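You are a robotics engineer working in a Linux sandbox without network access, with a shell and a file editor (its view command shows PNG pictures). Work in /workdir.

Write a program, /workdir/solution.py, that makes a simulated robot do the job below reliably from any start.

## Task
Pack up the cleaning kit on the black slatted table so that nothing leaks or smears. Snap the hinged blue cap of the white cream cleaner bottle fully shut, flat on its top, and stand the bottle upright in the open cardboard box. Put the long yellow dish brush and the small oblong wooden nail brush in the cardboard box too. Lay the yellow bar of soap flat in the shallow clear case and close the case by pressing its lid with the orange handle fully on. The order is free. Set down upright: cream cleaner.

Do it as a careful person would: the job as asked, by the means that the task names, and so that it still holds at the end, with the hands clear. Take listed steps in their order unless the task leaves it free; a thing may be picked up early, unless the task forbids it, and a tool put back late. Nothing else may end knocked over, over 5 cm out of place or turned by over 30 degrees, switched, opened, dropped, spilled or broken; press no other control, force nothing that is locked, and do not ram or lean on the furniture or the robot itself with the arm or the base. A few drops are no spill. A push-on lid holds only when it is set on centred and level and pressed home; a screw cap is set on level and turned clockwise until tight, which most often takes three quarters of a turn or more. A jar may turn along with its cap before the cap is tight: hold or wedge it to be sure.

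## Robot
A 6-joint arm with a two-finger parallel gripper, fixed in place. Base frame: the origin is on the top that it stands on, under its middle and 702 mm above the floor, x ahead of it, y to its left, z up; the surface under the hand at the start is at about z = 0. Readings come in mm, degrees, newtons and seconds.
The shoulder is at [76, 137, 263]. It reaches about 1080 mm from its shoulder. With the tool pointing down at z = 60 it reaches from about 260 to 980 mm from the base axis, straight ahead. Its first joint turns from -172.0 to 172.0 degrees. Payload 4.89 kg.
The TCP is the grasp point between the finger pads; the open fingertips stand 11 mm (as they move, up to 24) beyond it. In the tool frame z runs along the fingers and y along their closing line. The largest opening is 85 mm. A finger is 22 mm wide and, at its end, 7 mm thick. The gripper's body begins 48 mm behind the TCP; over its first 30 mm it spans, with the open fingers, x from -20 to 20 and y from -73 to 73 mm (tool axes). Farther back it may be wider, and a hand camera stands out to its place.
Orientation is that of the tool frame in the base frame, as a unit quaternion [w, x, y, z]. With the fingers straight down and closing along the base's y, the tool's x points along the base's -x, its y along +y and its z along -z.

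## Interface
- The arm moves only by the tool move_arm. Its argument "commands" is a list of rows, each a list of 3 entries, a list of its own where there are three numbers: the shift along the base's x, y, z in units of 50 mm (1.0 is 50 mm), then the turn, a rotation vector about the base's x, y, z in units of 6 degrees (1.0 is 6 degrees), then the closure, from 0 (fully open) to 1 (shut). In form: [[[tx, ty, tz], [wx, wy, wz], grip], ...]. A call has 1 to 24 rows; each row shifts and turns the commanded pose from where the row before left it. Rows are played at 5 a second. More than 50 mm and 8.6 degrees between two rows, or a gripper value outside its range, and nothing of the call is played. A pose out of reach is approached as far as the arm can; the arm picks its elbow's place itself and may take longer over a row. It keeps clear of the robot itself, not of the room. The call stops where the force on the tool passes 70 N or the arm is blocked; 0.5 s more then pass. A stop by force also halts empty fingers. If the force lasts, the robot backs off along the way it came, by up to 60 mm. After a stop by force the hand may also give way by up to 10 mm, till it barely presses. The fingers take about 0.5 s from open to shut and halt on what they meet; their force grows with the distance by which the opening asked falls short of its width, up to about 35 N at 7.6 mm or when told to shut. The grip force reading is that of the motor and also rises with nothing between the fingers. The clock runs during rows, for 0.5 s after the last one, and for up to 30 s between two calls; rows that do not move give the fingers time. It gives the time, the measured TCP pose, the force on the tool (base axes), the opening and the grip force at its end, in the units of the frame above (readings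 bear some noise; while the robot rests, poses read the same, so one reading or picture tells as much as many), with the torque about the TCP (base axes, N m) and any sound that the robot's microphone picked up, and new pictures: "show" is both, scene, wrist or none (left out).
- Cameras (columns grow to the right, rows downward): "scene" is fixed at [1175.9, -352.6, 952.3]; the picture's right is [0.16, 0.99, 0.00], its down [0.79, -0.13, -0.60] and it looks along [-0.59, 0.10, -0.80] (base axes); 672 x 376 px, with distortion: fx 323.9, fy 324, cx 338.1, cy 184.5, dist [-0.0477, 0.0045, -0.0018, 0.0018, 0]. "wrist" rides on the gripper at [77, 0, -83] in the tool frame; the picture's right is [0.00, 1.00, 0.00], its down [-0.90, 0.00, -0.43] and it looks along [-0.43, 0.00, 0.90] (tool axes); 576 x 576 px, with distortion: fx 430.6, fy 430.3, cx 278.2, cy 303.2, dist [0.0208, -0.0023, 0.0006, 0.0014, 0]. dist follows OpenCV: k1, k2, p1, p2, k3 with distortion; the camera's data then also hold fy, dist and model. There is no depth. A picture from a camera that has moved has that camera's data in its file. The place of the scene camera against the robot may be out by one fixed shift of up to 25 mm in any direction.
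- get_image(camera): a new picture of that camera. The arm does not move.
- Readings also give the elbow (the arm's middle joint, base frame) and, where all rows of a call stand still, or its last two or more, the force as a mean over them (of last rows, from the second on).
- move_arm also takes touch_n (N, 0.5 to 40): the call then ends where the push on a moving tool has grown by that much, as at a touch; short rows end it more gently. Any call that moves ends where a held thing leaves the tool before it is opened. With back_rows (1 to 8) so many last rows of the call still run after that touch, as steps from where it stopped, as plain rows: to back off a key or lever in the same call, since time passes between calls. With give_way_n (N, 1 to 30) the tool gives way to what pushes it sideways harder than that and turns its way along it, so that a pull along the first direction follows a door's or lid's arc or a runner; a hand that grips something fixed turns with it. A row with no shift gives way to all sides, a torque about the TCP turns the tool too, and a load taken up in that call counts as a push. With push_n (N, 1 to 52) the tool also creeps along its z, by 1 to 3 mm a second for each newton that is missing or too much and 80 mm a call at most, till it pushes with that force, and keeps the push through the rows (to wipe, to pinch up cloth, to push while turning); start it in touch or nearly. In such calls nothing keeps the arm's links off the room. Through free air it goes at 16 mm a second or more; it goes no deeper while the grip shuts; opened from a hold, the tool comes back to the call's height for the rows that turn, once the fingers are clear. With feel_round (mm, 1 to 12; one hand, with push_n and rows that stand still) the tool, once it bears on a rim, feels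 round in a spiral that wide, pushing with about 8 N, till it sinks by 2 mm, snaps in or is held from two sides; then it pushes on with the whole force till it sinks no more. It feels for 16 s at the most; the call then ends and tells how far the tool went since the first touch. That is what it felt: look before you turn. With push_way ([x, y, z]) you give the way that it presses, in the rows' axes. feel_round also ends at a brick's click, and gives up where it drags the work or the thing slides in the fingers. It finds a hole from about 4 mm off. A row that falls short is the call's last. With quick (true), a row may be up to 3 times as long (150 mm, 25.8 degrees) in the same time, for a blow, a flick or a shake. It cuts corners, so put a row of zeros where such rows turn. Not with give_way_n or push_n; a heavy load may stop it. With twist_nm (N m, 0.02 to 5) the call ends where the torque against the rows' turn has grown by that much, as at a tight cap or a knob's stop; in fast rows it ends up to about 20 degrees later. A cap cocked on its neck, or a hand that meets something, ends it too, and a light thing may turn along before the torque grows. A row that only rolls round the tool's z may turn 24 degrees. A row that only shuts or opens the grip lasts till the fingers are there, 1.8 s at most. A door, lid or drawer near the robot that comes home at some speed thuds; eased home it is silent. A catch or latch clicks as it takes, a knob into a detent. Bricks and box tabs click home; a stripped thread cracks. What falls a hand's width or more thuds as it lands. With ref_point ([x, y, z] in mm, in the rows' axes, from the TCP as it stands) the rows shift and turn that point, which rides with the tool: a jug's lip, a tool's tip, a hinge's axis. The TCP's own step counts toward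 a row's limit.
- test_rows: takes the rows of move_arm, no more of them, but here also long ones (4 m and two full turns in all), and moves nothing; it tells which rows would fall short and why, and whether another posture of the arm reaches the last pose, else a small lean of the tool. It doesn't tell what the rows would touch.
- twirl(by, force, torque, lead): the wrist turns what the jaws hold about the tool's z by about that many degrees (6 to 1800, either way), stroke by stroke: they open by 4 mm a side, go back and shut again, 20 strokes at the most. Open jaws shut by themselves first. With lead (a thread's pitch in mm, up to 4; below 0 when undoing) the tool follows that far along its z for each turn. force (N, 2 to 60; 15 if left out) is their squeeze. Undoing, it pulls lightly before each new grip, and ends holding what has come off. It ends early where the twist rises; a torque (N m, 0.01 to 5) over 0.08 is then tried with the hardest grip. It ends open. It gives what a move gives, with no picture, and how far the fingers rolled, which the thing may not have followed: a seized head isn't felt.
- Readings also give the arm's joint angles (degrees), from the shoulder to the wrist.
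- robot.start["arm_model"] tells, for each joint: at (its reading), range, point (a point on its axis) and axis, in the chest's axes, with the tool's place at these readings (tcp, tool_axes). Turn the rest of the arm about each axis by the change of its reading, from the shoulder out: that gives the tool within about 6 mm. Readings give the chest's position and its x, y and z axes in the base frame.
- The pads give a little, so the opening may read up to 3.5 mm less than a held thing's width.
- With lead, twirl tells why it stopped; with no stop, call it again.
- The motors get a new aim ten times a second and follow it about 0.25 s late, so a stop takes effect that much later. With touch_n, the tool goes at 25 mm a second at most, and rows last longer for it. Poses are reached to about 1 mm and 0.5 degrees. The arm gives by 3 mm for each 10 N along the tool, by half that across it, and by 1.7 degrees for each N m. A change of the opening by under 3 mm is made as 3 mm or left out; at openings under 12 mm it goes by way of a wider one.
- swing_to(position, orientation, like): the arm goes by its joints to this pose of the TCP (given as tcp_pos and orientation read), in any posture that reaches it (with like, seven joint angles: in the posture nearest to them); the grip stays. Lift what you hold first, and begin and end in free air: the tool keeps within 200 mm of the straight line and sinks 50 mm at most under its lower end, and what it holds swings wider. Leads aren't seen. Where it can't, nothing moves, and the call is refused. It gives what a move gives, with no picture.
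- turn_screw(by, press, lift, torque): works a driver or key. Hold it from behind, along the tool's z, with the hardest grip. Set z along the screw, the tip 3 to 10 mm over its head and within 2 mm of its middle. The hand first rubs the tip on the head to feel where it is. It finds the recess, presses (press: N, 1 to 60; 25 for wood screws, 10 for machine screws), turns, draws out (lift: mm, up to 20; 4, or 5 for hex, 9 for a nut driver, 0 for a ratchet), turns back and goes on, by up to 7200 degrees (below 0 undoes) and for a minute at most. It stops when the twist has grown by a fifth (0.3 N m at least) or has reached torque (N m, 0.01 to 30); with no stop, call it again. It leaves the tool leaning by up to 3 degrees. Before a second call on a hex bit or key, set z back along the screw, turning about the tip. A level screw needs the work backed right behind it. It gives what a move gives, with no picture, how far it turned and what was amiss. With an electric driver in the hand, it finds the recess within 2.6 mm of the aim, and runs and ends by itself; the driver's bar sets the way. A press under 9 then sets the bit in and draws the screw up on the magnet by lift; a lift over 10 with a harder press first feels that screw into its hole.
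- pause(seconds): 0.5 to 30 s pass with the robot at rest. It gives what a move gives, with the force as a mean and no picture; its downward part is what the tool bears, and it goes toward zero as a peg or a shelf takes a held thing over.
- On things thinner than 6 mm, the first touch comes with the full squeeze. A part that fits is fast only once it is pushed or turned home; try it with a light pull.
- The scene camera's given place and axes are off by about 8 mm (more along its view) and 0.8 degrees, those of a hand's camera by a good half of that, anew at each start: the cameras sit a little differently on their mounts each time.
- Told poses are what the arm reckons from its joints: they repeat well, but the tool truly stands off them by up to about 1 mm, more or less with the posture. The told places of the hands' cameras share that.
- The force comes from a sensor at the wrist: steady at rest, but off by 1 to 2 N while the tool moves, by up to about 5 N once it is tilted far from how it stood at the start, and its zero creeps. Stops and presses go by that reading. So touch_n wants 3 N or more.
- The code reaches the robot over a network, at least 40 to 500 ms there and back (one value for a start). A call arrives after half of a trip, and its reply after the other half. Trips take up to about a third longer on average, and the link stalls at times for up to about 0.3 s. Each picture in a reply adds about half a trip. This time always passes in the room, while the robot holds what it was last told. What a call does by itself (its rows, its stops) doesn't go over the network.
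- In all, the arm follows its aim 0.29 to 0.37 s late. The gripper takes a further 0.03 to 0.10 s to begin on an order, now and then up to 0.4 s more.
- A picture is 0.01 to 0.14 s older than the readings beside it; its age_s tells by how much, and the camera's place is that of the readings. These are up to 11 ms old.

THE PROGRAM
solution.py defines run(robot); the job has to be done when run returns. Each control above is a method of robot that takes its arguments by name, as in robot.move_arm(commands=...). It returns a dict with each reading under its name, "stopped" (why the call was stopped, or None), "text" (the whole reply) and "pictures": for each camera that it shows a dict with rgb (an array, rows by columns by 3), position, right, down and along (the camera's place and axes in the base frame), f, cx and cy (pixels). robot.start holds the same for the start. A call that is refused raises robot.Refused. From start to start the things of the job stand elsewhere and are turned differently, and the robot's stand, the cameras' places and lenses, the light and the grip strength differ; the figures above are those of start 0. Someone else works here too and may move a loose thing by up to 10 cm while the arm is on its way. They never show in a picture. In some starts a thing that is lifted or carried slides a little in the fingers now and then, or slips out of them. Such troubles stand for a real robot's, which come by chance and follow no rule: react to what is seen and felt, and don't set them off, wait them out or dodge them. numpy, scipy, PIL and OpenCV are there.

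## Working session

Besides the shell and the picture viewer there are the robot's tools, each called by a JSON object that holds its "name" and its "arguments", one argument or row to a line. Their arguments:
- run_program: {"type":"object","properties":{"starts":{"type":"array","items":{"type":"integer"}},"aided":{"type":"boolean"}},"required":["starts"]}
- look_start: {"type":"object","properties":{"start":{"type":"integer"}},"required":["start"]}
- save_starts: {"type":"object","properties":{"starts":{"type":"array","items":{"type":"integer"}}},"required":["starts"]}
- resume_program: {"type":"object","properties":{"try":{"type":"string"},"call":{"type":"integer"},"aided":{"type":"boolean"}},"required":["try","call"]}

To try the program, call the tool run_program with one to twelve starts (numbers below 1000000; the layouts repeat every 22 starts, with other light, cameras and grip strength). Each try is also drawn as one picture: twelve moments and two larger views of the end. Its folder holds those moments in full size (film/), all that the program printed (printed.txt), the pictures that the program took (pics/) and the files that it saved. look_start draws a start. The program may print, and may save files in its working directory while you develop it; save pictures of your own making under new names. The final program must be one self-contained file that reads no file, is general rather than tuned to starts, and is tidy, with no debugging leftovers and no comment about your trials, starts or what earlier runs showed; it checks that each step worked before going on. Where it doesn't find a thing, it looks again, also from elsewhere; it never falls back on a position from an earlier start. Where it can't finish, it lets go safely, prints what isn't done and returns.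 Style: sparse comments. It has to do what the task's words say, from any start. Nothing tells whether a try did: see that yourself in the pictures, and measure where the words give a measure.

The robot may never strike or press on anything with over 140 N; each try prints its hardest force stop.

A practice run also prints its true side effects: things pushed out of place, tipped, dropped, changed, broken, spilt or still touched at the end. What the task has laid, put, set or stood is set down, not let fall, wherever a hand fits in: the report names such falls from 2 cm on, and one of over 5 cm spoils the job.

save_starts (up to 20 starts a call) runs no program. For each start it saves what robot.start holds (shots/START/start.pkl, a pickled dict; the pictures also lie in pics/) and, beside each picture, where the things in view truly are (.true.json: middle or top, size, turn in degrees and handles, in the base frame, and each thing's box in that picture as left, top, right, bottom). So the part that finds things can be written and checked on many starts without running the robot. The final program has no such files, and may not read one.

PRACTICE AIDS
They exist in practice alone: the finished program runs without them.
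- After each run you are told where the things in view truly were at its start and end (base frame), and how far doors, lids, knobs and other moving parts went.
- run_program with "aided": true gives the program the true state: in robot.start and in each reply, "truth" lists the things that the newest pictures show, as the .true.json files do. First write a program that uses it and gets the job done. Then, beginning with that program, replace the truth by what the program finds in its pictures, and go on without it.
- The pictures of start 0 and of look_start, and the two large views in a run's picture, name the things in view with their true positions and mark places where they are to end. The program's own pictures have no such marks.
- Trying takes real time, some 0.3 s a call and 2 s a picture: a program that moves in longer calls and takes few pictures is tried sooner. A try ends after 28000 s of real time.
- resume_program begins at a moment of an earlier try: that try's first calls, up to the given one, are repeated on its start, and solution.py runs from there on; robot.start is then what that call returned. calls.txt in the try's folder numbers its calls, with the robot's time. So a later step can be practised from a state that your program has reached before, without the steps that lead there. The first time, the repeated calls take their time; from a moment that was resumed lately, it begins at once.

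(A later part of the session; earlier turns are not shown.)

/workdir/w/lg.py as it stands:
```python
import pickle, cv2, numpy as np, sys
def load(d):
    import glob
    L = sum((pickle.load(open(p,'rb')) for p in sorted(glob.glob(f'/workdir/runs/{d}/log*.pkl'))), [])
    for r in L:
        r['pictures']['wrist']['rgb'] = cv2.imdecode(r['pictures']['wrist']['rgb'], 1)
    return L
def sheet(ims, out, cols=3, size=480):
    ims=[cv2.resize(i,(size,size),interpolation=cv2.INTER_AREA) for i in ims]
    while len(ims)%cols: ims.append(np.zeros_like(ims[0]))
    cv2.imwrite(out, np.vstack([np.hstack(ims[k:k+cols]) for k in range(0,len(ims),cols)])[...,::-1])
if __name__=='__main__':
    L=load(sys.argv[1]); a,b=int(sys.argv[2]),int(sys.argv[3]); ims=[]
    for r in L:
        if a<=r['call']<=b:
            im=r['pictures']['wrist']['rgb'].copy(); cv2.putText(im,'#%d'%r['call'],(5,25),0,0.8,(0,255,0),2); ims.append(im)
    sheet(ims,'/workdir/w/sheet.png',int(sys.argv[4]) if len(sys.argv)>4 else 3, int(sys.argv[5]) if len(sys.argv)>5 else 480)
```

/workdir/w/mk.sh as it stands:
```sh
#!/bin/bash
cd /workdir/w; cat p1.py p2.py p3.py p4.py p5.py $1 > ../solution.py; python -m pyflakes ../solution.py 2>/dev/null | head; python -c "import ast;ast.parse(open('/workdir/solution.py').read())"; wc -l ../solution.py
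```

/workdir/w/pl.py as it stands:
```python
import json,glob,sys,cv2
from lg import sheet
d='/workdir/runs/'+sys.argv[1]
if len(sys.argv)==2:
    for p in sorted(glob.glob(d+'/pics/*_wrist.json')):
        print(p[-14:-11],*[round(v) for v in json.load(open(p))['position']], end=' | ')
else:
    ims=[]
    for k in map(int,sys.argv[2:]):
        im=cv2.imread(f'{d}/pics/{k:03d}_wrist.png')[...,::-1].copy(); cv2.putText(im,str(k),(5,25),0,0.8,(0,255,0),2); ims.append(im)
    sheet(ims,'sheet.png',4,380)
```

{"name": "run_program", "arguments": {
  "starts": [114,119,117],
  "aided": true
}}

```text
start 114: the program ran to its end; ended at 499 s after 188 calls; force stops 0; side effects: none; picture: runs/037_start114/film.png
truly, at the start (base frame, mm): cream cleaner flip lid middle [543.0, 9.0, 224.0], turned to 110.0 degrees (shut 0.0, open 150.0); cream cleaner middle [520.0, 30.0, 103.0], turned -132.0 degrees; carton top [824.0, -85.0, 6.0], turned -54.0 degrees; dish brush middle [267.0, -404.0, 20.0], turned 139.0 degrees; dispatch carton middle [823.0, -89.0, 65.0], turned -54.0 degrees; nail brush middle [437.0, -143.0, 17.0], turned -66.0 degrees; bar of soap middle [331.0, -264.0, 15.0], turned 44.0 degrees; clear case top [649.0, -305.0, 4.0], turned 158.0 degrees; clear case middle [649.0, -305.0, 17.0], turned 158.0 degrees
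truly, at the end (base frame, mm): cream cleaner flip lid middle [777.0, -72.0, 216.0], turned to -0.0 degrees (shut 0.0, open 150.0); cream cleaner middle [777.0, -73.0, 109.0], turned 159.0 degrees; carton top [824.0, -85.0, 6.0], turned -54.0 degrees; dish brush middle [853.0, -64.0, 26.0], turned 135.0 degrees; dispatch carton middle [823.0, -88.0, 65.0], turned -54.0 degrees; nail brush middle [851.0, -161.0, 23.0], turned -32.0 degrees; bar of soap middle [649.0, -304.0, 19.0], turned 10.0 degrees; clear case top [648.0, -305.0, 4.0], turned 158.0 degrees; clear case middle [648.0, -305.0, 17.0], turned 158.0 degrees; utensil crock middle [1047.0, -240.0, 80.0], turned -45.0 degrees; clear case lid middle [647.0, -307.0, 35.0], turned -22.0 degrees; case handle middle [642.0, -321.0, 43.0], turned to 0.5 degrees (shut 0.0, open 180.0)
truly, parts that move: cream cleaner flip lid turns from 0 (shut) to 150 (open) degrees: 110 at the start, 0 to 110 on the way, -0 at the end; case handle turns from 0 (shut) to 180 (open) degrees: -0 at the start, -0 to 0.6 on the way, 0.5 at the end
The cleaning kit is packed.

start 119: the program ran to its end; ended at 526 s after 201 calls; force stops 0; side effects: none; picture: runs/037_start119/film.png
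truly, at the start (base frame, mm): cream cleaner flip lid middle [570.0, -40.0, 224.0], turned to 110.0 degrees (shut 0.0, open 150.0); cream cleaner middle [598.0, -29.0, 103.0], turned 111.0 degrees; carton top [806.0, -155.0, 6.0], turned -45.0 degrees; dish brush middle [181.0, -376.0, 20.0], turned 82.0 degrees; dispatch carton middle [806.0, -159.0, 65.0], turned -45.0 degrees; nail brush middle [450.0, -377.0, 17.0], turned 140.0 degrees; bar of soap middle [448.0, -203.0, 15.0], turned -39.0 degrees; clear case top [679.0, -332.0, 4.0], turned -43.0 degrees; clear case middle [679.0, -332.0, 17.0], turned -43.0 degrees
truly, at the end (base frame, mm): cream cleaner flip lid middle [753.0, -155.0, 216.0], turned to -0.0 degrees (shut 0.0, open 150.0); cream cleaner middle [753.0, -155.0, 109.0], turned 104.0 degrees; carton top [806.0, -155.0, 6.0], turned -45.0 degrees; dish brush middle [831.0, -129.0, 26.0], turned 137.0 degrees; dispatch carton middle [806.0, -159.0, 65.0], turned -45.0 degrees; nail brush middle [846.0, -226.0, 23.0], turned 157.0 degrees; bar of soap middle [679.0, -331.0, 19.0], turned -13.0 degrees; clear case top [678.0, -332.0, 4.0], turned -44.0 degrees; clear case middle [678.0, -332.0, 17.0], turned -44.0 degrees; clear case lid middle [677.0, -333.0, 35.0], turned -43.0 degrees; case handle middle [666.0, -345.0, 43.0], turned to 0.4 degrees (shut 0.0, open 180.0); utensil crock middle [1047.0, -311.0, 80.0], turned -45.0 degrees
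truly, parts that move: cream cleaner flip lid turns from 0 (shut) to 150 (open) degrees: 110 at the start, -0 to 110 on the way, -0 at the end; case handle turns from 0 (shut) to 180 (open) degrees: -0 at the start, -0 to 0.8 on the way, 0.4 at the end
Setback in laying the soap in the case: the soap is not where it was
The cleaning kit is packed.

start 117: the program ran to its end; ended at 449 s after 185 calls; force stops 0; side effects: none; picture: runs/037_start117/film.png
truly, at the start (base frame, mm): cream cleaner flip lid middle [518.0, 90.0, 224.0], turned to 110.0 degrees (shut 0.0, open 150.0); cream cleaner middle [549.0, 86.0, 103.0], turned 84.0 degrees; carton top [793.0, -12.0, 6.0], turned -39.0 degrees; dish brush middle [344.0, -372.0, 20.0], turned -112.0 degrees; dispatch carton middle [793.0, -16.0, 65.0], turned -39.0 degrees; nail brush middle [647.0, -412.0, 17.0], turned 148.0 degrees; bar of soap middle [452.0, -214.0, 15.0], turned 141.0 degrees; clear case top [707.0, -283.0, 4.0], turned -45.0 degrees; clear case middle [707.0, -283.0, 17.0], turned -45.0 degrees; laundry brush middle [399.0, 202.0, 36.0], turned 50.0 degrees; flat brush middle [376.0, 92.0, 13.0], turned 34.0 degrees; flat brush sleeve middle [373.0, 91.0, 8.0]; laundry brush sleeve middle [397.0, 201.0, 16.0]; flat brush middle [373.0, 91.0, 4.0], turned 33.0 degrees; laundry brush middle [399.0, 205.0, 12.0], turned 47.0 degrees; shoe brush middle [549.0, 275.0, 11.0], turned 35.0 degrees
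truly, at the end (base frame, mm): cream cleaner flip lid middle [738.0, -24.0, 216.0], turned to -0.0 degrees (shut 0.0, open 150.0); cream cleaner middle [737.0, -24.0, 109.0], turned 134.0 degrees; carton top [793.0, -12.0, 6.0], turned -39.0 degrees; dish brush middle [800.0, 16.0, 26.0], turned 149.0 degrees; dispatch carton middle [793.0, -16.0, 65.0], turned -39.0 degrees; nail brush middle [839.0, -81.0, 23.0], turned 164.0 degrees; bar of soap middle [707.0, -285.0, 19.0], turned 165.0 degrees; clear case top [707.0, -284.0, 4.0], turned -45.0 degrees; clear case middle [707.0, -284.0, 17.0], turned -45.0 degrees; clear case lid middle [706.0, -285.0, 35.0], turned -45.0 degrees; case handle middle [695.0, -297.0, 43.0], turned to 0.5 degrees (shut 0.0, open 180.0)
truly, parts that move: cream cleaner flip lid turns from 0 (shut) to 150 (open) degrees: 110 at the start, -0 to 110 on the way, -0 at the end; case handle turns from 0 (shut) to 180 (open) degrees: -0 at the start, -0 to 0.9 on the way, 0.5 at the end
The cleaning kit is packed.
```

```bash
cd /workdir/w && ./mk.sh && md5sum ../solution.py; ls ../runs | tail -4
```

```text
1689 ../solution.py
e0d75bc29e7dad1bfdf4f8bc5c9ca3c8  ../solution.py
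036_start124
037_start114
037_start117
037_start119
```

```bash
cd /workdir/w && python pl.py 036_start114; echo; ls ../runs/036_start114/pics | head; cat ../runs/036_start114/pics/050_wrist.json; echo; sed -n 135,200p ../runs/036_start114/calls.txt | tr '\n' '|'
```

```text
000 192 -511 474 | 001 224 -358 589 | 003 607 -538 594 | 006 645 -280 580 | 007 654 -46 600 | 009 502 -32 599 | 010 509 -244 511 | 012 449 -132 469 | 013 320 24 424 | 015 474 -217 470 | 016 523 32 446 | 019 620 42 387 | 022 620 42 326 | 040 522 32 447 | 042 828 -83 499 | 043 439 -140 415 | 046 405 -74 206 | 053 404 -73 124 | 060 795 -106 300 | 071 795 -105 276 | 074 823 -82 500 | 075 272 -397 409 | 078 202 -348 210 | 083 202 -348 128 | 089 759 -31 309 | 100 760 -31 276 | 102 822 -82 499 | 104 520 32 447 | 107 584 -14 388 | 112 584 -14 305 | 118 701 -130 456 | 128 701 -130 392 | 131 645 -305 363 | 132 327 -268 404 | 136 386 -210 205 | 141 386 -210 124 | 146 724 -293 160 | 155 724 -293 210 | 158 652 -303 364 | 159 650 -304 404 | 161 644 -305 362 | 162 565 -579 344 | 166 499 -538 214 | 168 499 -538 132 | 174 498 -538 197 | 175 520 -491 196 | 176 539 -442 196 | 177 551 -394 197 | 178 562 -346 197 | 179 566 -302 196 | 180 568 -299 190 | 187 566 -300 143 | 213 565 -303 143 | 238 567 -298 143 | 261 563 -300 143 | 285 568 -302 143 | 307 536 -499 250 | 314 497 -538 212 | 323 562 -581 470 | 324 352 -639 409 | 325 407 -423 408 | 326 646 -301 364 | 328 644 -302 404 | 329 646 -304 364 | 330 567 -584 470 | 331 411 -739 409 | 332 349 -524 408 | 335 497 -539 213 | 337 497 -539 131 | 343 497 -538 198 | 344 520 -490 197 | 345 537 -442 198 | 346 550 -392 197 | 347 558 -344 197 | 348 563 -298 198 | 349 562 -296 190 | 355 563 -297 145 | 369 562 -297 238 | 371 763 -80 447 | 373 726 -17 408 | 375 726 -17 347 | 381 762 -81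 447 | 
000_scene.json
000_scene.png
000_wrist.json
000_wrist.png
001_wrist.json
001_wrist.png
003_wrist.json
003_wrist.png
006_wrist.json
006_wrist.png

135 395.6 s move_arm|136 397.2 s move_arm|137 399.1 s move_arm|138 401.1 s move_arm|139 403.3 s move_arm|140 405.5 s move_arm|141 407.7 s move_arm|142 409.9 s move_arm|143 412.1 s move_arm|144 413.7 s move_arm|145 416.6 s move_arm|146 417.9 s move_arm|147 419.2 s move_arm|148 420.8 s move_arm|149 426.4 s move_arm|150 427.6 s move_arm|151 429.4 s move_arm|152 430.7 s move_arm|153 432.1 s move_arm|154 433.4 s move_arm|155 434.7 s move_arm|156 436.1 s move_arm|157 437.4 s move_arm|158 438.7 s move_arm|159 440.0 s move_arm|160 441.4 s move_arm|161 442.8 s move_arm|162 444.1 s move_arm|163 445.4 s move_arm|164 446.7 s move_arm|165 448.1 s move_arm|166 450.0 s move_arm|167 451.8 s move_arm|168 453.7 s move_arm|169 455.2 s move_arm|170 456.6 s move_arm|171 457.9 s move_arm|172 459.2 s move_arm|173 460.6 s move_arm|174 463.4 s move_arm|175 464.5 s move_arm|176 466.3 s move_arm|177 467.7 s move_arm|178 469.0 s move_arm|179 470.3 s move_arm|180 471.7 s move_arm|181 473.0 s move_arm|182 474.3 s move_arm|183 475.7 s move_arm|184 477.0 s move_arm|185 478.4 s move_arm|186 479.7 s move_arm|187 481.0 s move_arm|188 482.4 s move_arm|189 483.7 s move_arm|190 485.6 s move_arm|191 487.0 s move_arm|192 489.0 s move_arm|193 490.5 s move_arm|194 492.0 s move_arm|195 493.4 s move_arm|196 494.7 s move_arm|197 497.7 s move_arm|198 498.8 s move_arm|199 500.7 s move_arm|200 502.0 s move_arm|cat: ../runs/036_start114/pics/050_wrist.json: No such file or directory
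```

```bash
cd /workdir && grep -n "press\|seat_lid\|held lid\|heard\|search case\|search lid\|take_stock" runs/037_start114/dev.txt runs/037_start119/dev.txt | cut -c1-260
```

```text
runs/037_start114/dev.txt:1:#10 t42 take_stock [ 2.5 -2.5 -2.8 -0.1  0.2  0.5] box 0.89 bottle 0.93 lid 0.90 soap 0.86 dish brush 0.79 nail brush 0.88 case 0.85
runs/037_start114/dev.txt:5:      #23 ['heard: click']  [516.5  33.  238.2] open 0.0
runs/037_start114/dev.txt:6:#26 t92 press snapped True z 238.7
runs/037_start114/dev.txt:41:#102 t297 search case (648.1 -304.0 0.0 y158.0 p0 r0 sw0 s0.93) err[-0.9  1.   0. ] 
runs/037_start114/dev.txt:51:#123 t361 search case (648.0 -303.7 0.0 y158.0 p0 r0 sw0 s0.95) err[-1.   1.3  0. ] 
runs/037_start114/dev.txt:53:#126 t372 search case (648.2 -304.6 0.0 y158.0 p0 r0 sw0 s0.98) err[-0.8  0.4  0. ] 
runs/037_start114/dev.txt:54:#127 t376 search lid (566.8 -578.4 14.0 y-45.0 p-0 r-4 sw0 s0.96) err[1.4 1.3 0. ] 
runs/037_start114/dev.txt:60:   held lid (649.3 -302.9 43.5 y-22.3 p-2 r8 sw0 s0.97) off [0.6 0.3] tcp z 62.8 T[649.0, -305.0, 36.0] y-22.0 t0 piv[649.0, -303.0, 44.0] h0.0
runs/037_start114/dev.txt:61:   held lid (648.3 -304.5 43.4 y-22.3 p-1 r5 sw0 s0.97) off [-0.1  0.2] tcp z 62.7 T[648.0, -307.0, 36.0] y-22.0 t0 piv[648.0, -305.0, 44.0] h0.0
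runs/037_start114/dev.txt:62:      #163 ['heard: snap']  [ 638.7 -328.8   60.8] open 10.0
runs/037_start114/dev.txt:63:#166 t452 press snapped True z 61.0
runs/037_start114/dev.txt:64:#166 t452 seat_lid True aim [ 648.1 -304.1] T[648.0, -307.0, 35.0] y-22.0 t0 piv[648.0, -305.0, 42.0] h0.4 case T[648.0, -305.0, 17.0] y158.0 t0
runs/037_start119/dev.txt:1:#9 t39 take_stock [-1.4  1.7  2.8 -0.1 -0.3 -0.1] box 0.87 bottle 0.93 lid 0.86 soap 0.92 dish brush 0.86 nail brush 0.84 case 0.88
runs/037_start119/dev.txt:5:      #21 ['heard: click']  [603.9 -27.8 239.1] open 0.0
runs/037_start119/dev.txt:6:#24 t88 press snapped True z 239.1
runs/037_start119/dev.txt:41:#98 t290 search case (679.3 -330.9 0.0 y136.6 p0 r0 sw0 s0.95) err[0.3 1.1 0. ] 
runs/037_start119/dev.txt:49:#115 t327 search case (679.4 -331.2 0.0 y136.5 p0 r0 sw0 s0.97) err[0.4 0.8 0. ] 
runs/037_start119/dev.txt:60:#138 t388 search case (679.3 -331.4 0.0 y136.6 p0 r0 sw0 s0.98) err[0.3 0.6 0. ] 
runs/037_start119/dev.txt:62:#141 t398 search case (679.3 -331.3 0.0 y136.6 p0 r0 sw0 s0.91) err[0.3 0.7 0. ] 
runs/037_start119/dev.txt:63:#142 t403 search lid (568.0 -648.9 14.0 y-44.9 p-0 r-4 sw0 s0.96) err[2.6 1.8 0. ] 
runs/037_start119/dev.txt:69:   held lid (678.8 -331.4 43.8 y-43.0 p-1 r5 sw0 s0.98) off [-0.2  0.4] tcp z 63.9 T[677.0, -334.0, 36.0] y-43.0 t0 piv[678.0, -332.0, 44.0] h0.6
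runs/037_start119/dev.txt:70:      #176 ['heard: snap']  [ 661.6 -351.1   61.2] open 10.1
runs/037_start119/dev.txt:71:#179 t479 press snapped True z 61.5
runs/037_start119/dev.txt:72:#179 t479 seat_lid True aim [ 679.3 -331.3] T[677.0, -333.0, 35.0] y-43.0 t0 piv[678.0, -332.0, 42.0] h0.3 case T[678.0, -332.0, 17.0] y-44.0 t0
```

```bash
cd /workdir/w && cat lg.py; python - <<'E'
import cv2
from lg import sheet
d='/workdir/runs/036_start114'
ims=[]
for k in (158,161,168,180,187,213,285,355):
    im=cv2.imread(f'{d}/pics/{k:03d}_wrist.png')[...,::-1].copy(); cv2.putText(im,str(k),(5,25),0,0.8,(0,255,0),2); ims.append(im)
sheet(ims,'sheet.png',4,480)
E
cat ../runs/036_start114/pics/187_wrist.json; echo; cat ../runs/036_start114/pics/355_wrist.json
```

```text
import pickle, cv2, numpy as np, sys
def load(d):
    import glob
    L = sum((pickle.load(open(p,'rb')) for p in sorted(glob.glob(f'/workdir/runs/{d}/log*.pkl'))), [])
    for r in L:
        r['pictures']['wrist']['rgb'] = cv2.imdecode(r['pictures']['wrist']['rgb'], 1)
    return L
def sheet(ims, out, cols=3, size=480):
    ims=[cv2.resize(i,(size,size),interpolation=cv2.INTER_AREA) for i in ims]
    while len(ims)%cols: ims.append(np.zeros_like(ims[0]))
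    cv2.imwrite(out, np.vstack([np.hstack(ims[k:k+cols]) for k in range(0,len(ims),cols)])[...,::-1])
if __name__=='__main__':
    L=load(sys.argv[1]); a,b=int(sys.argv[2]),int(sys.argv[3]); ims=[]
    for r in L:
        if a<=r['call']<=b:
            im=r['pictures']['wrist']['rgb'].copy(); cv2.putText(im,'#%d'%r['call'],(5,25),0,0.8,(0,255,0),2); ims.append(im)
    sheet(ims,'/workdir/w/sheet.png',int(sys.argv[4]) if len(sys.argv)>4 else 3, int(sys.argv[5]) if len(sys.argv)>5 else 480)
{"position": [565.5, -300.2, 143.3], "right": [0.3682, 0.9297, 0.0083], "down": [0.8377, -0.3356, 0.4308], "along": [0.4034, -0.1517, -0.9024], "f": 430.6, "cx": 278.2, "cy": 303.2, "fy": 430.3, "dist": [0.0208, -0.0023, 0.0006, 0.0014, 0], "model": "radial", "age_s": 0.043}
{"position": [563.0, -297.1, 145.4], "right": [0.3717, 0.9283, -0.0043], "down": [0.8389, -0.3339, 0.43], "along": [0.3977, -0.1636, -0.9028], "f": 430.6, "cx": 278.2, "cy": 303.2, "fy": 430.3, "dist": [0.0208, -0.0023, 0.0006, 0.0014, 0], "model": "radial", "age_s": 0.039}
```

View /workdir/w/sheet.png

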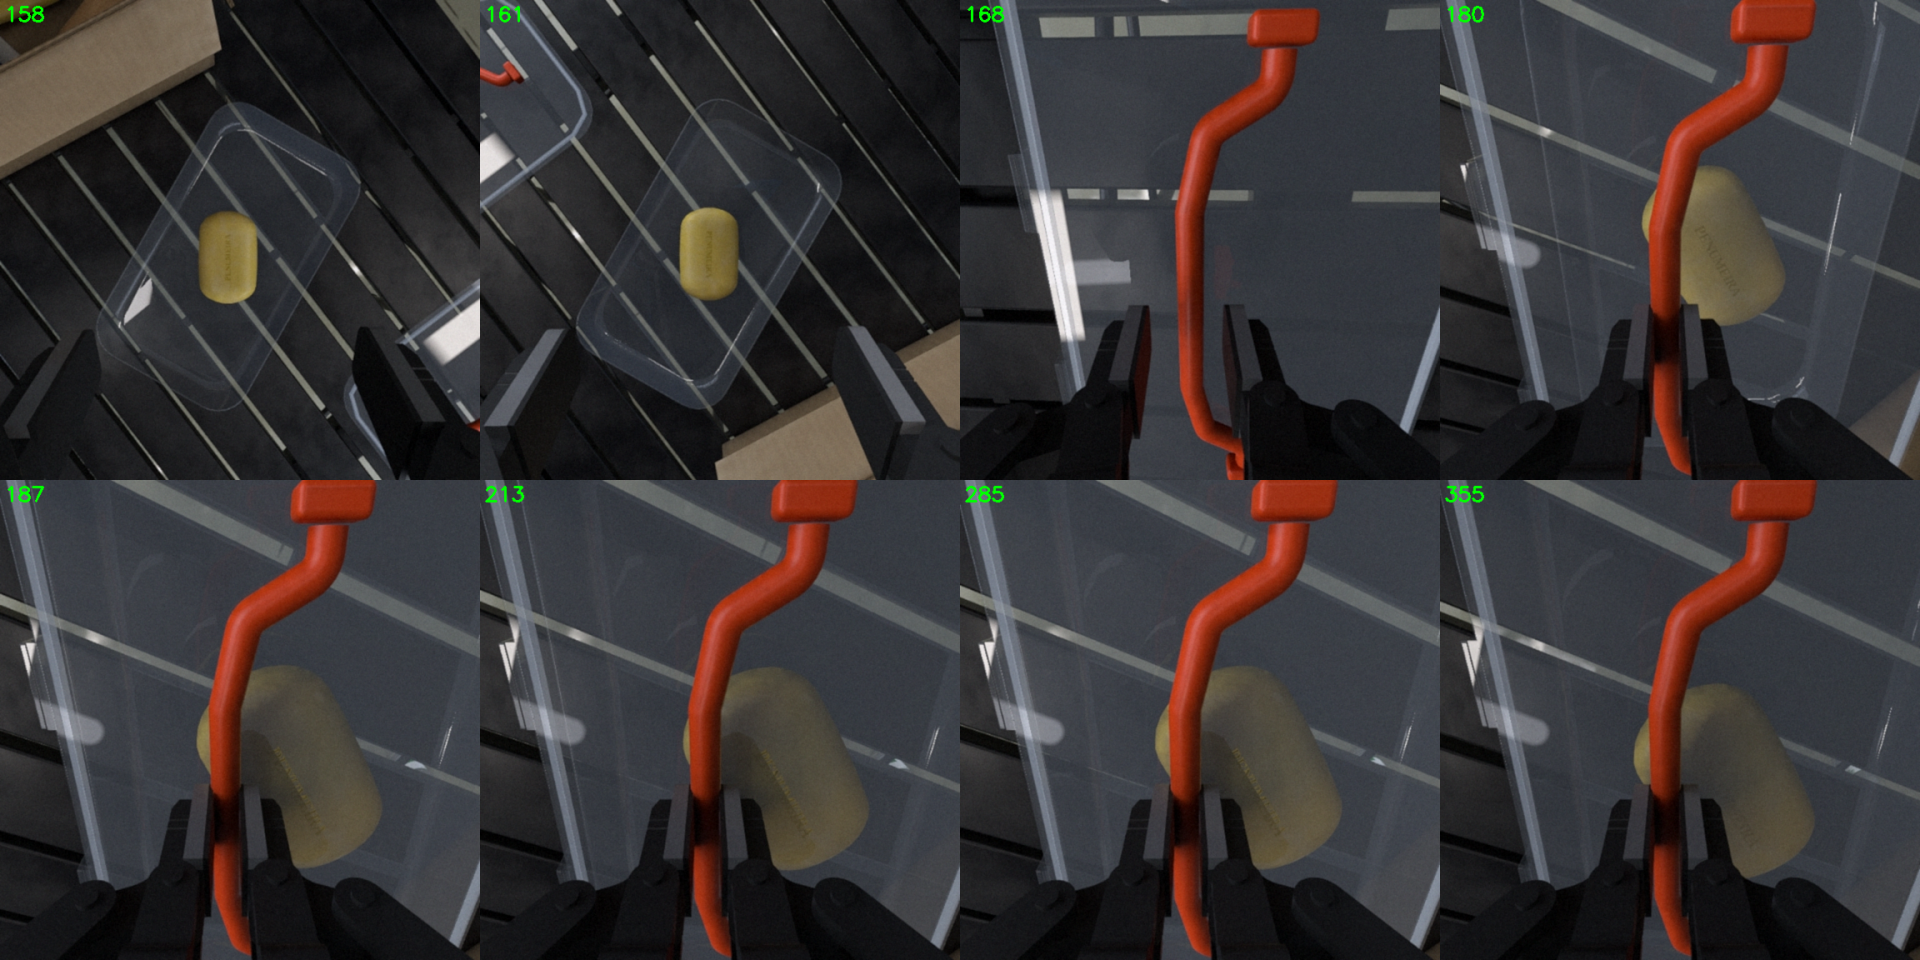

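```bash
cd /workdir && cat > solution.py <<'E'
def show(r):
    T={t['name']:t for t in r.get('truth') or []}
    print([round(v,1) for v in r['tcp_pos']], r['wrist_force'], r['opening'], r['stopped'], [l for l in r['text'].split('\n') if l.startswith('heard')],
      [(n[:14],T[n].get('centre'),T[n].get('yaw'),T[n].get('tilt'),T[n].get('pivot'),T[n].get('now')) for n in ('clear case','clear case lid','case handle','bar of soap') if n in T])
def run(robot):
    show(robot.start)
    z=[[0,0,0],[0,0,0],1.0]
    show(robot.move_arm(commands=[z],show='both'))
    for k in range(13):
        show(robot.move_arm(commands=[[[0,0,-0.04],[0,0,0],1.0],z],show='both'))
E
```

```text
(no output)
```

{"name": "resume_program", "arguments": {
  "try": "036_start114",
  "call": 150,
  "aided": true
}}

```text
start 114: the program ran to its end; ended at 451 s after 14 calls; force stops 0; side effects: clear case lid is still touched; clear case handle is still touched; picture: runs/038_start114/film.png
truly, at the start (base frame, mm): cream cleaner flip lid middle [543.0, 9.0, 224.0], turned to 110.0 degrees (shut 0.0, open 150.0); cream cleaner middle [520.0, 30.0, 103.0], turned -132.0 degrees; carton top [824.0, -85.0, 6.0], turned -54.0 degrees; dish brush middle [267.0, -404.0, 20.0], turned 139.0 degrees; dispatch carton middle [823.0, -89.0, 65.0], turned -54.0 degrees; nail brush middle [437.0, -143.0, 17.0], turned -66.0 degrees; bar of soap middle [331.0, -264.0, 15.0], turned 44.0 degrees; clear case top [649.0, -305.0, 4.0], turned 158.0 degrees; clear case middle [649.0, -305.0, 17.0], turned 158.0 degrees
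truly, at the end (base frame, mm): cream cleaner flip lid middle [765.0, -83.0, 216.0], turned to 0.0 degrees (shut 0.0, open 150.0); cream cleaner middle [764.0, -83.0, 109.0], turned 118.0 degrees; carton top [824.0, -85.0, 6.0], turned -54.0 degrees; dish brush middle [845.0, -71.0, 26.0], turned 134.0 degrees; dispatch carton middle [823.0, -88.0, 65.0], turned -54.0 degrees; nail brush middle [851.0, -161.0, 23.0], turned -31.0 degrees; bar of soap middle [646.0, -303.0, 19.0], turned 8.0 degrees; clear case top [642.0, -299.0, 4.0], turned 158.0 degrees; clear case middle [642.0, -299.0, 17.0], turned 158.0 degrees; case handle middle [643.0, -322.0, 42.0], turned to -0.0 degrees (shut 0.0, open 180.0); clear case lid middle [649.0, -307.0, 34.0], turned -22.0 degrees; utensil crock middle [1047.0, -240.0, 80.0], turned -45.0 degrees
truly, parts that move: cream cleaner flip lid turns from 0 (shut) to 150 (open) degrees: 110 at the start, 0 to 110 on the way, 0 at the end; case handle turns from 0 (shut) to 180 (open) degrees: -0 at the start, -0 to 0.4 on the way, -0 at the end
 [641.0, -299.0, 17.0], 158.0, 0, None, None), ('clear case lid', [648.0, -306.0, 34.0], -22.0, 0, None, None), ('case handle', [642.0, -321.0, 42.0], None, None, [648.0, -304.0, 42.0], -0.0), ('bar of soap', [646.0, -302.0, 19.0], 8.0, 0, None, None)]
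[638.2, -328.2, 60.2] [-5.1, 5.2, 29.7] 10.0 None [] [('clear case', [641.0, -299.0, 17.0], 158.0, 0, None, None), ('clear case lid', [648.0, -306.0, 34.0], -22.0, 0, None, None), ('case handle', [642.0, -321.0, 42.0], None, None, [648.0, -304.0, 42.0], -0.0), ('bar of soap', [646.0, -302.0, 19.0], 8.0, 0, None, None)]
[638.3, -328.4, 60.1] [-5.9, 6.2, 34.7] 10.0 None [] [('clear case', [641.0, -299.0, 17.0], 158.0, 0, None, None), ('clear case lid', [648.0, -306.0, 34.0], -22.0, 0, None, None), ('case handle', [642.0, -321.0, 42.0], None, None, [649.0, -304.0, 42.0], -0.0), ('bar of soap', [646.0, -302.0, 19.0], 8.0, 0, None, None)]
[638.4, -328.5, 60.1] [-7.7, 6.9, 38.9] 10.0 None [] [('clear case', [641.0, -299.0, 17.0], 158.0, 0, None, None), ('clear case lid', [648.0, -306.0, 34.0], -22.0, 0, None, None), ('case handle', [642.0, -321.0, 42.0], None, None, [649.0, -305.0, 42.0], -0.0), ('bar of soap', [646.0, -302.0, 19.0], 8.0, 0, None, None)]
[638.6, -328.6, 60.1] [-8.5, 7.8, 43.5] 10.0 None [] [('clear case', [641.0, -299.0, 17.0], 158.0, 0, None, None), ('clear case lid', [648.0, -307.0, 34.0], -22.0, 0, None, None), ('case handle', [643.0, -321.0, 42.0], None, None, [649.0, -305.0, 42.0], -0.0), ('bar of soap', [646.0, -303.0, 19.0], 8.0, 0, None, None)]
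[638.8, -328.7, 60.0] [-7.1, 7.5, 47.4] 10.0 None [] [('clear case', [642.0, -299.0, 17.0], 158.0, 0, None, None), ('clear case lid', [648.0, -307.0, 34.0], -22.0, 0, None, None), ('case handle', [643.0, -322.0, 42.0], None, None, [649.0, -305.0, 42.0], -0.0), ('bar of soap', [646.0, -303.0, 19.0], 8.0, 0, None, None)]
[638.9, -328.9, 60.0] [-8.6, 8.1, 52.0] 10.0 None [] [('clear case', [642.0, -299.0, 17.0], 158.0, 0, None, None), ('clear case lid', [648.0, -307.0, 34.0], -22.0, 0, None, None), ('case handle', [643.0, -322.0, 42.0], None, None, [649.0, -305.0, 42.0], -0.0), ('bar of soap', [646.0, -303.0, 19.0], 8.0, 0, None, None)]
[639.1, -329.0, 60.0] [-9.2, 8.8, 54.5] 10.0 None [] [('clear case', [642.0, -299.0, 17.0], 158.0, 0, None, None), ('clear case lid', [649.0, -307.0, 34.0], -22.0, 0, None, None), ('case handle', [643.0, -322.0, 42.0], None, None, [649.0, -305.0, 42.0], -0.0), ('bar of soap', [646.0, -303.0, 19.0], 8.0, 0, None, None)]
```

```bash
cd /workdir/w && cp ../solution.py probe_press.py && ./mk.sh && md5sum ../solution.py
```

```text
1689 ../solution.py
e0d75bc29e7dad1bfdf4f8bc5c9ca3c8  ../solution.py
```

```bash
cd /workdir && head -c 1500 runs/038_start114/printed.txt; cat > solution.py <<'E'
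def show(r):
    T={t['name']:t for t in r.get('truth') or []}
    print([round(v,1) for v in r['tcp_pos']], r['wrist_force'], r['opening'], r['stopped'], [l for l in r['text'].split('\n') if l.startswith('heard')],
      [(n[:14],T[n].get('centre'),T[n].get('yaw'),T[n].get('tilt'),T[n].get('pivot'),T[n].get('now')) for n in ('clear case','clear case lid','case handle','bar of soap') if n in T])
def run(robot):
    show(robot.start)
    z=[[0,0,0],[0,0,0],1.0]
    show(robot.move_arm(commands=[z],show='both'))
E
cp solution.py w/probe_state.py; cd w; python - <<'E'
import cv2
from lg import sheet
d='/workdir/runs/036_start114'
ims=[]
for k in (146,155,174,176,177,178,179,180):
    im=cv2.imread(f'{d}/pics/{k:03d}_wrist.png')[...,::-1].copy(); cv2.putText(im,str(k),(5,25),0,0.8,(0,255,0),2); ims.append(im)
sheet(ims,'sheet.png',4,480)
E
```

```text
[637.5, -327.6, 61.1] [0.4, 0.8, 0.3] 10.0 None [] [('clear case', [641.0, -299.0, 17.0], 158.0, 0, None, None), ('clear case lid', [647.0, -306.0, 34.0], -22.0, 0, None, None), ('case handle', [642.0, -321.0, 42.0], None, None, [648.0, -304.0, 42.0], 0.0), ('bar of soap', [646.0, -302.0, 19.0], 8.0, 0, None, None)]
[637.5, -327.6, 61.1] [0.1, 0.6, 0.2] 10.0 None [] [('clear case', [641.0, -299.0, 17.0], 158.0, 0, None, None), ('clear case lid', [647.0, -306.0, 34.0], -22.0, 0, None, None), ('case handle', [642.0, -321.0, 42.0], None, None, [648.0, -304.0, 42.0], 0.0), ('bar of soap', [646.0, -302.0, 19.0], 8.0, 0, None, None)]
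[637.7, -327.7, 61.0] [-0.4, 1.5, 5.9] 10.0 None [] [('clear case', [641.0, -299.0, 17.0], 158.0, 0, None, None), ('clear case lid', [647.0, -306.0, 34.0], -22.0, 0, None, None), ('case handle', [642.0, -321.0, 42.0], None, None, [648.0, -304.0, 42.0], -0.0), ('bar of soap', [646.0, -302.0, 19.0], 8.0, 0, None, None)]
[637.7, -327.7, 61.0] [-1.4, 2.0, 7.4] 10.0 None [] [('clear case', [641.0, -299.0, 17.0], 158.0, 0, None, None), ('clear case lid', [647.0, -306.0, 34.0], -22.0, 0, None, None), ('case handle', [642.0, -321.0, 42.0], None, None, [648.0, -304.0, 42.0], -0.0), ('bar of soap', [646.0, -302.0, 19.0], 8.0, 0, None, None)]
[637.8, -327.8, 61.0] [-2.9, 3.2, 12.3] 10.0 None [] [('clear case', [641.0, -299.0, 17.0], 158.0, 0, None, None), ('clear case lid', [647.0, -306.0, 34.0], -22.0, 0, None, None), ('case handle', [642.0, -321.0, 42.0], None,
```

{"name": "resume_program", "arguments": {
  "try": "036_start114",
  "call": 144,
  "aided": true
}}

```text
start 114: the program ran to its end; ended at 415 s after 1 calls; force stops 0; side effects: clear case handle is still touched; picture: runs/039_start114/film.png
truly, at the start (base frame, mm): cream cleaner flip lid middle [543.0, 9.0, 224.0], turned to 110.0 degrees (shut 0.0, open 150.0); cream cleaner middle [520.0, 30.0, 103.0], turned -132.0 degrees; carton top [824.0, -85.0, 6.0], turned -54.0 degrees; dish brush middle [267.0, -404.0, 20.0], turned 139.0 degrees; dispatch carton middle [823.0, -89.0, 65.0], turned -54.0 degrees; nail brush middle [437.0, -143.0, 17.0], turned -66.0 degrees; bar of soap middle [331.0, -264.0, 15.0], turned 44.0 degrees; clear case top [649.0, -305.0, 4.0], turned 158.0 degrees; clear case middle [649.0, -305.0, 17.0], turned 158.0 degrees
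truly, at the end (base frame, mm): cream cleaner flip lid middle [765.0, -83.0, 216.0], turned to 0.0 degrees (shut 0.0, open 150.0); cream cleaner middle [764.0, -83.0, 109.0], turned 118.0 degrees; carton top [824.0, -85.0, 6.0], turned -54.0 degrees; dish brush middle [845.0, -71.0, 26.0], turned 134.0 degrees; dispatch carton middle [823.0, -88.0, 65.0], turned -54.0 degrees; nail brush middle [851.0, -161.0, 23.0], turned -31.0 degrees; bar of soap middle [648.0, -304.0, 19.0], turned 7.0 degrees; clear case top [649.0, -305.0, 4.0], turned 158.0 degrees; clear case middle [649.0, -305.0, 17.0], turned 158.0 degrees; case handle middle [642.0, -321.0, 88.0], turned to 0.3 degrees (shut 0.0, open 180.0); clear case lid middle [648.0, -306.0, 81.0], turned -22.0 degrees; utensil crock middle [1047.0, -240.0, 80.0], turned -45.0 degrees
truly, parts that move: cream cleaner flip lid turns from 0 (shut) to 150 (open) degrees: 110 at the start, 0 to 110 on the way, 0 at the end; case handle turns from 0 (shut) to 180 (open) degrees: -0 at the start, -0 to 0.3 on the way, 0.3 at the end
[638.5, -327.5, 107.5] [0.8, 0.4, 0.4] 10.0 None [] [('clear case', [649.0, -305.0, 17.0], 158.0, 0, None, None), ('clear case lid', [648.0, -306.0, 81.0], -22.0, 1, None, None), ('case handle', [643.0, -321.0, 88.0], None, None, [649.0, -304.0, 88.0], 0.3), ('bar of soap', [648.0, -304.0, 19.0], 7.0, 0, None, None)]
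[638.5, -327.5, 107.5] [0.7, 0.6, 0.8] 10.0 None [] [('clear case', [649.0, -305.0, 17.0], 158.0, 0, None, None), ('clear case lid', [648.0, -306.0, 81.0], -22.0, 0, None, None), ('case handle', [642.0, -321.0, 88.0], None, None, [649.0, -304.0, 88.0], 0.3), ('bar of soap', [648.0, -304.0, 19.0], 7.0, 0, None, None)]
```

```bash
cd /workdir/w && ./mk.sh && md5sum ../solution.py
```

```text
1689 ../solution.py
e0d75bc29e7dad1bfdf4f8bc5c9ca3c8  ../solution.py
```

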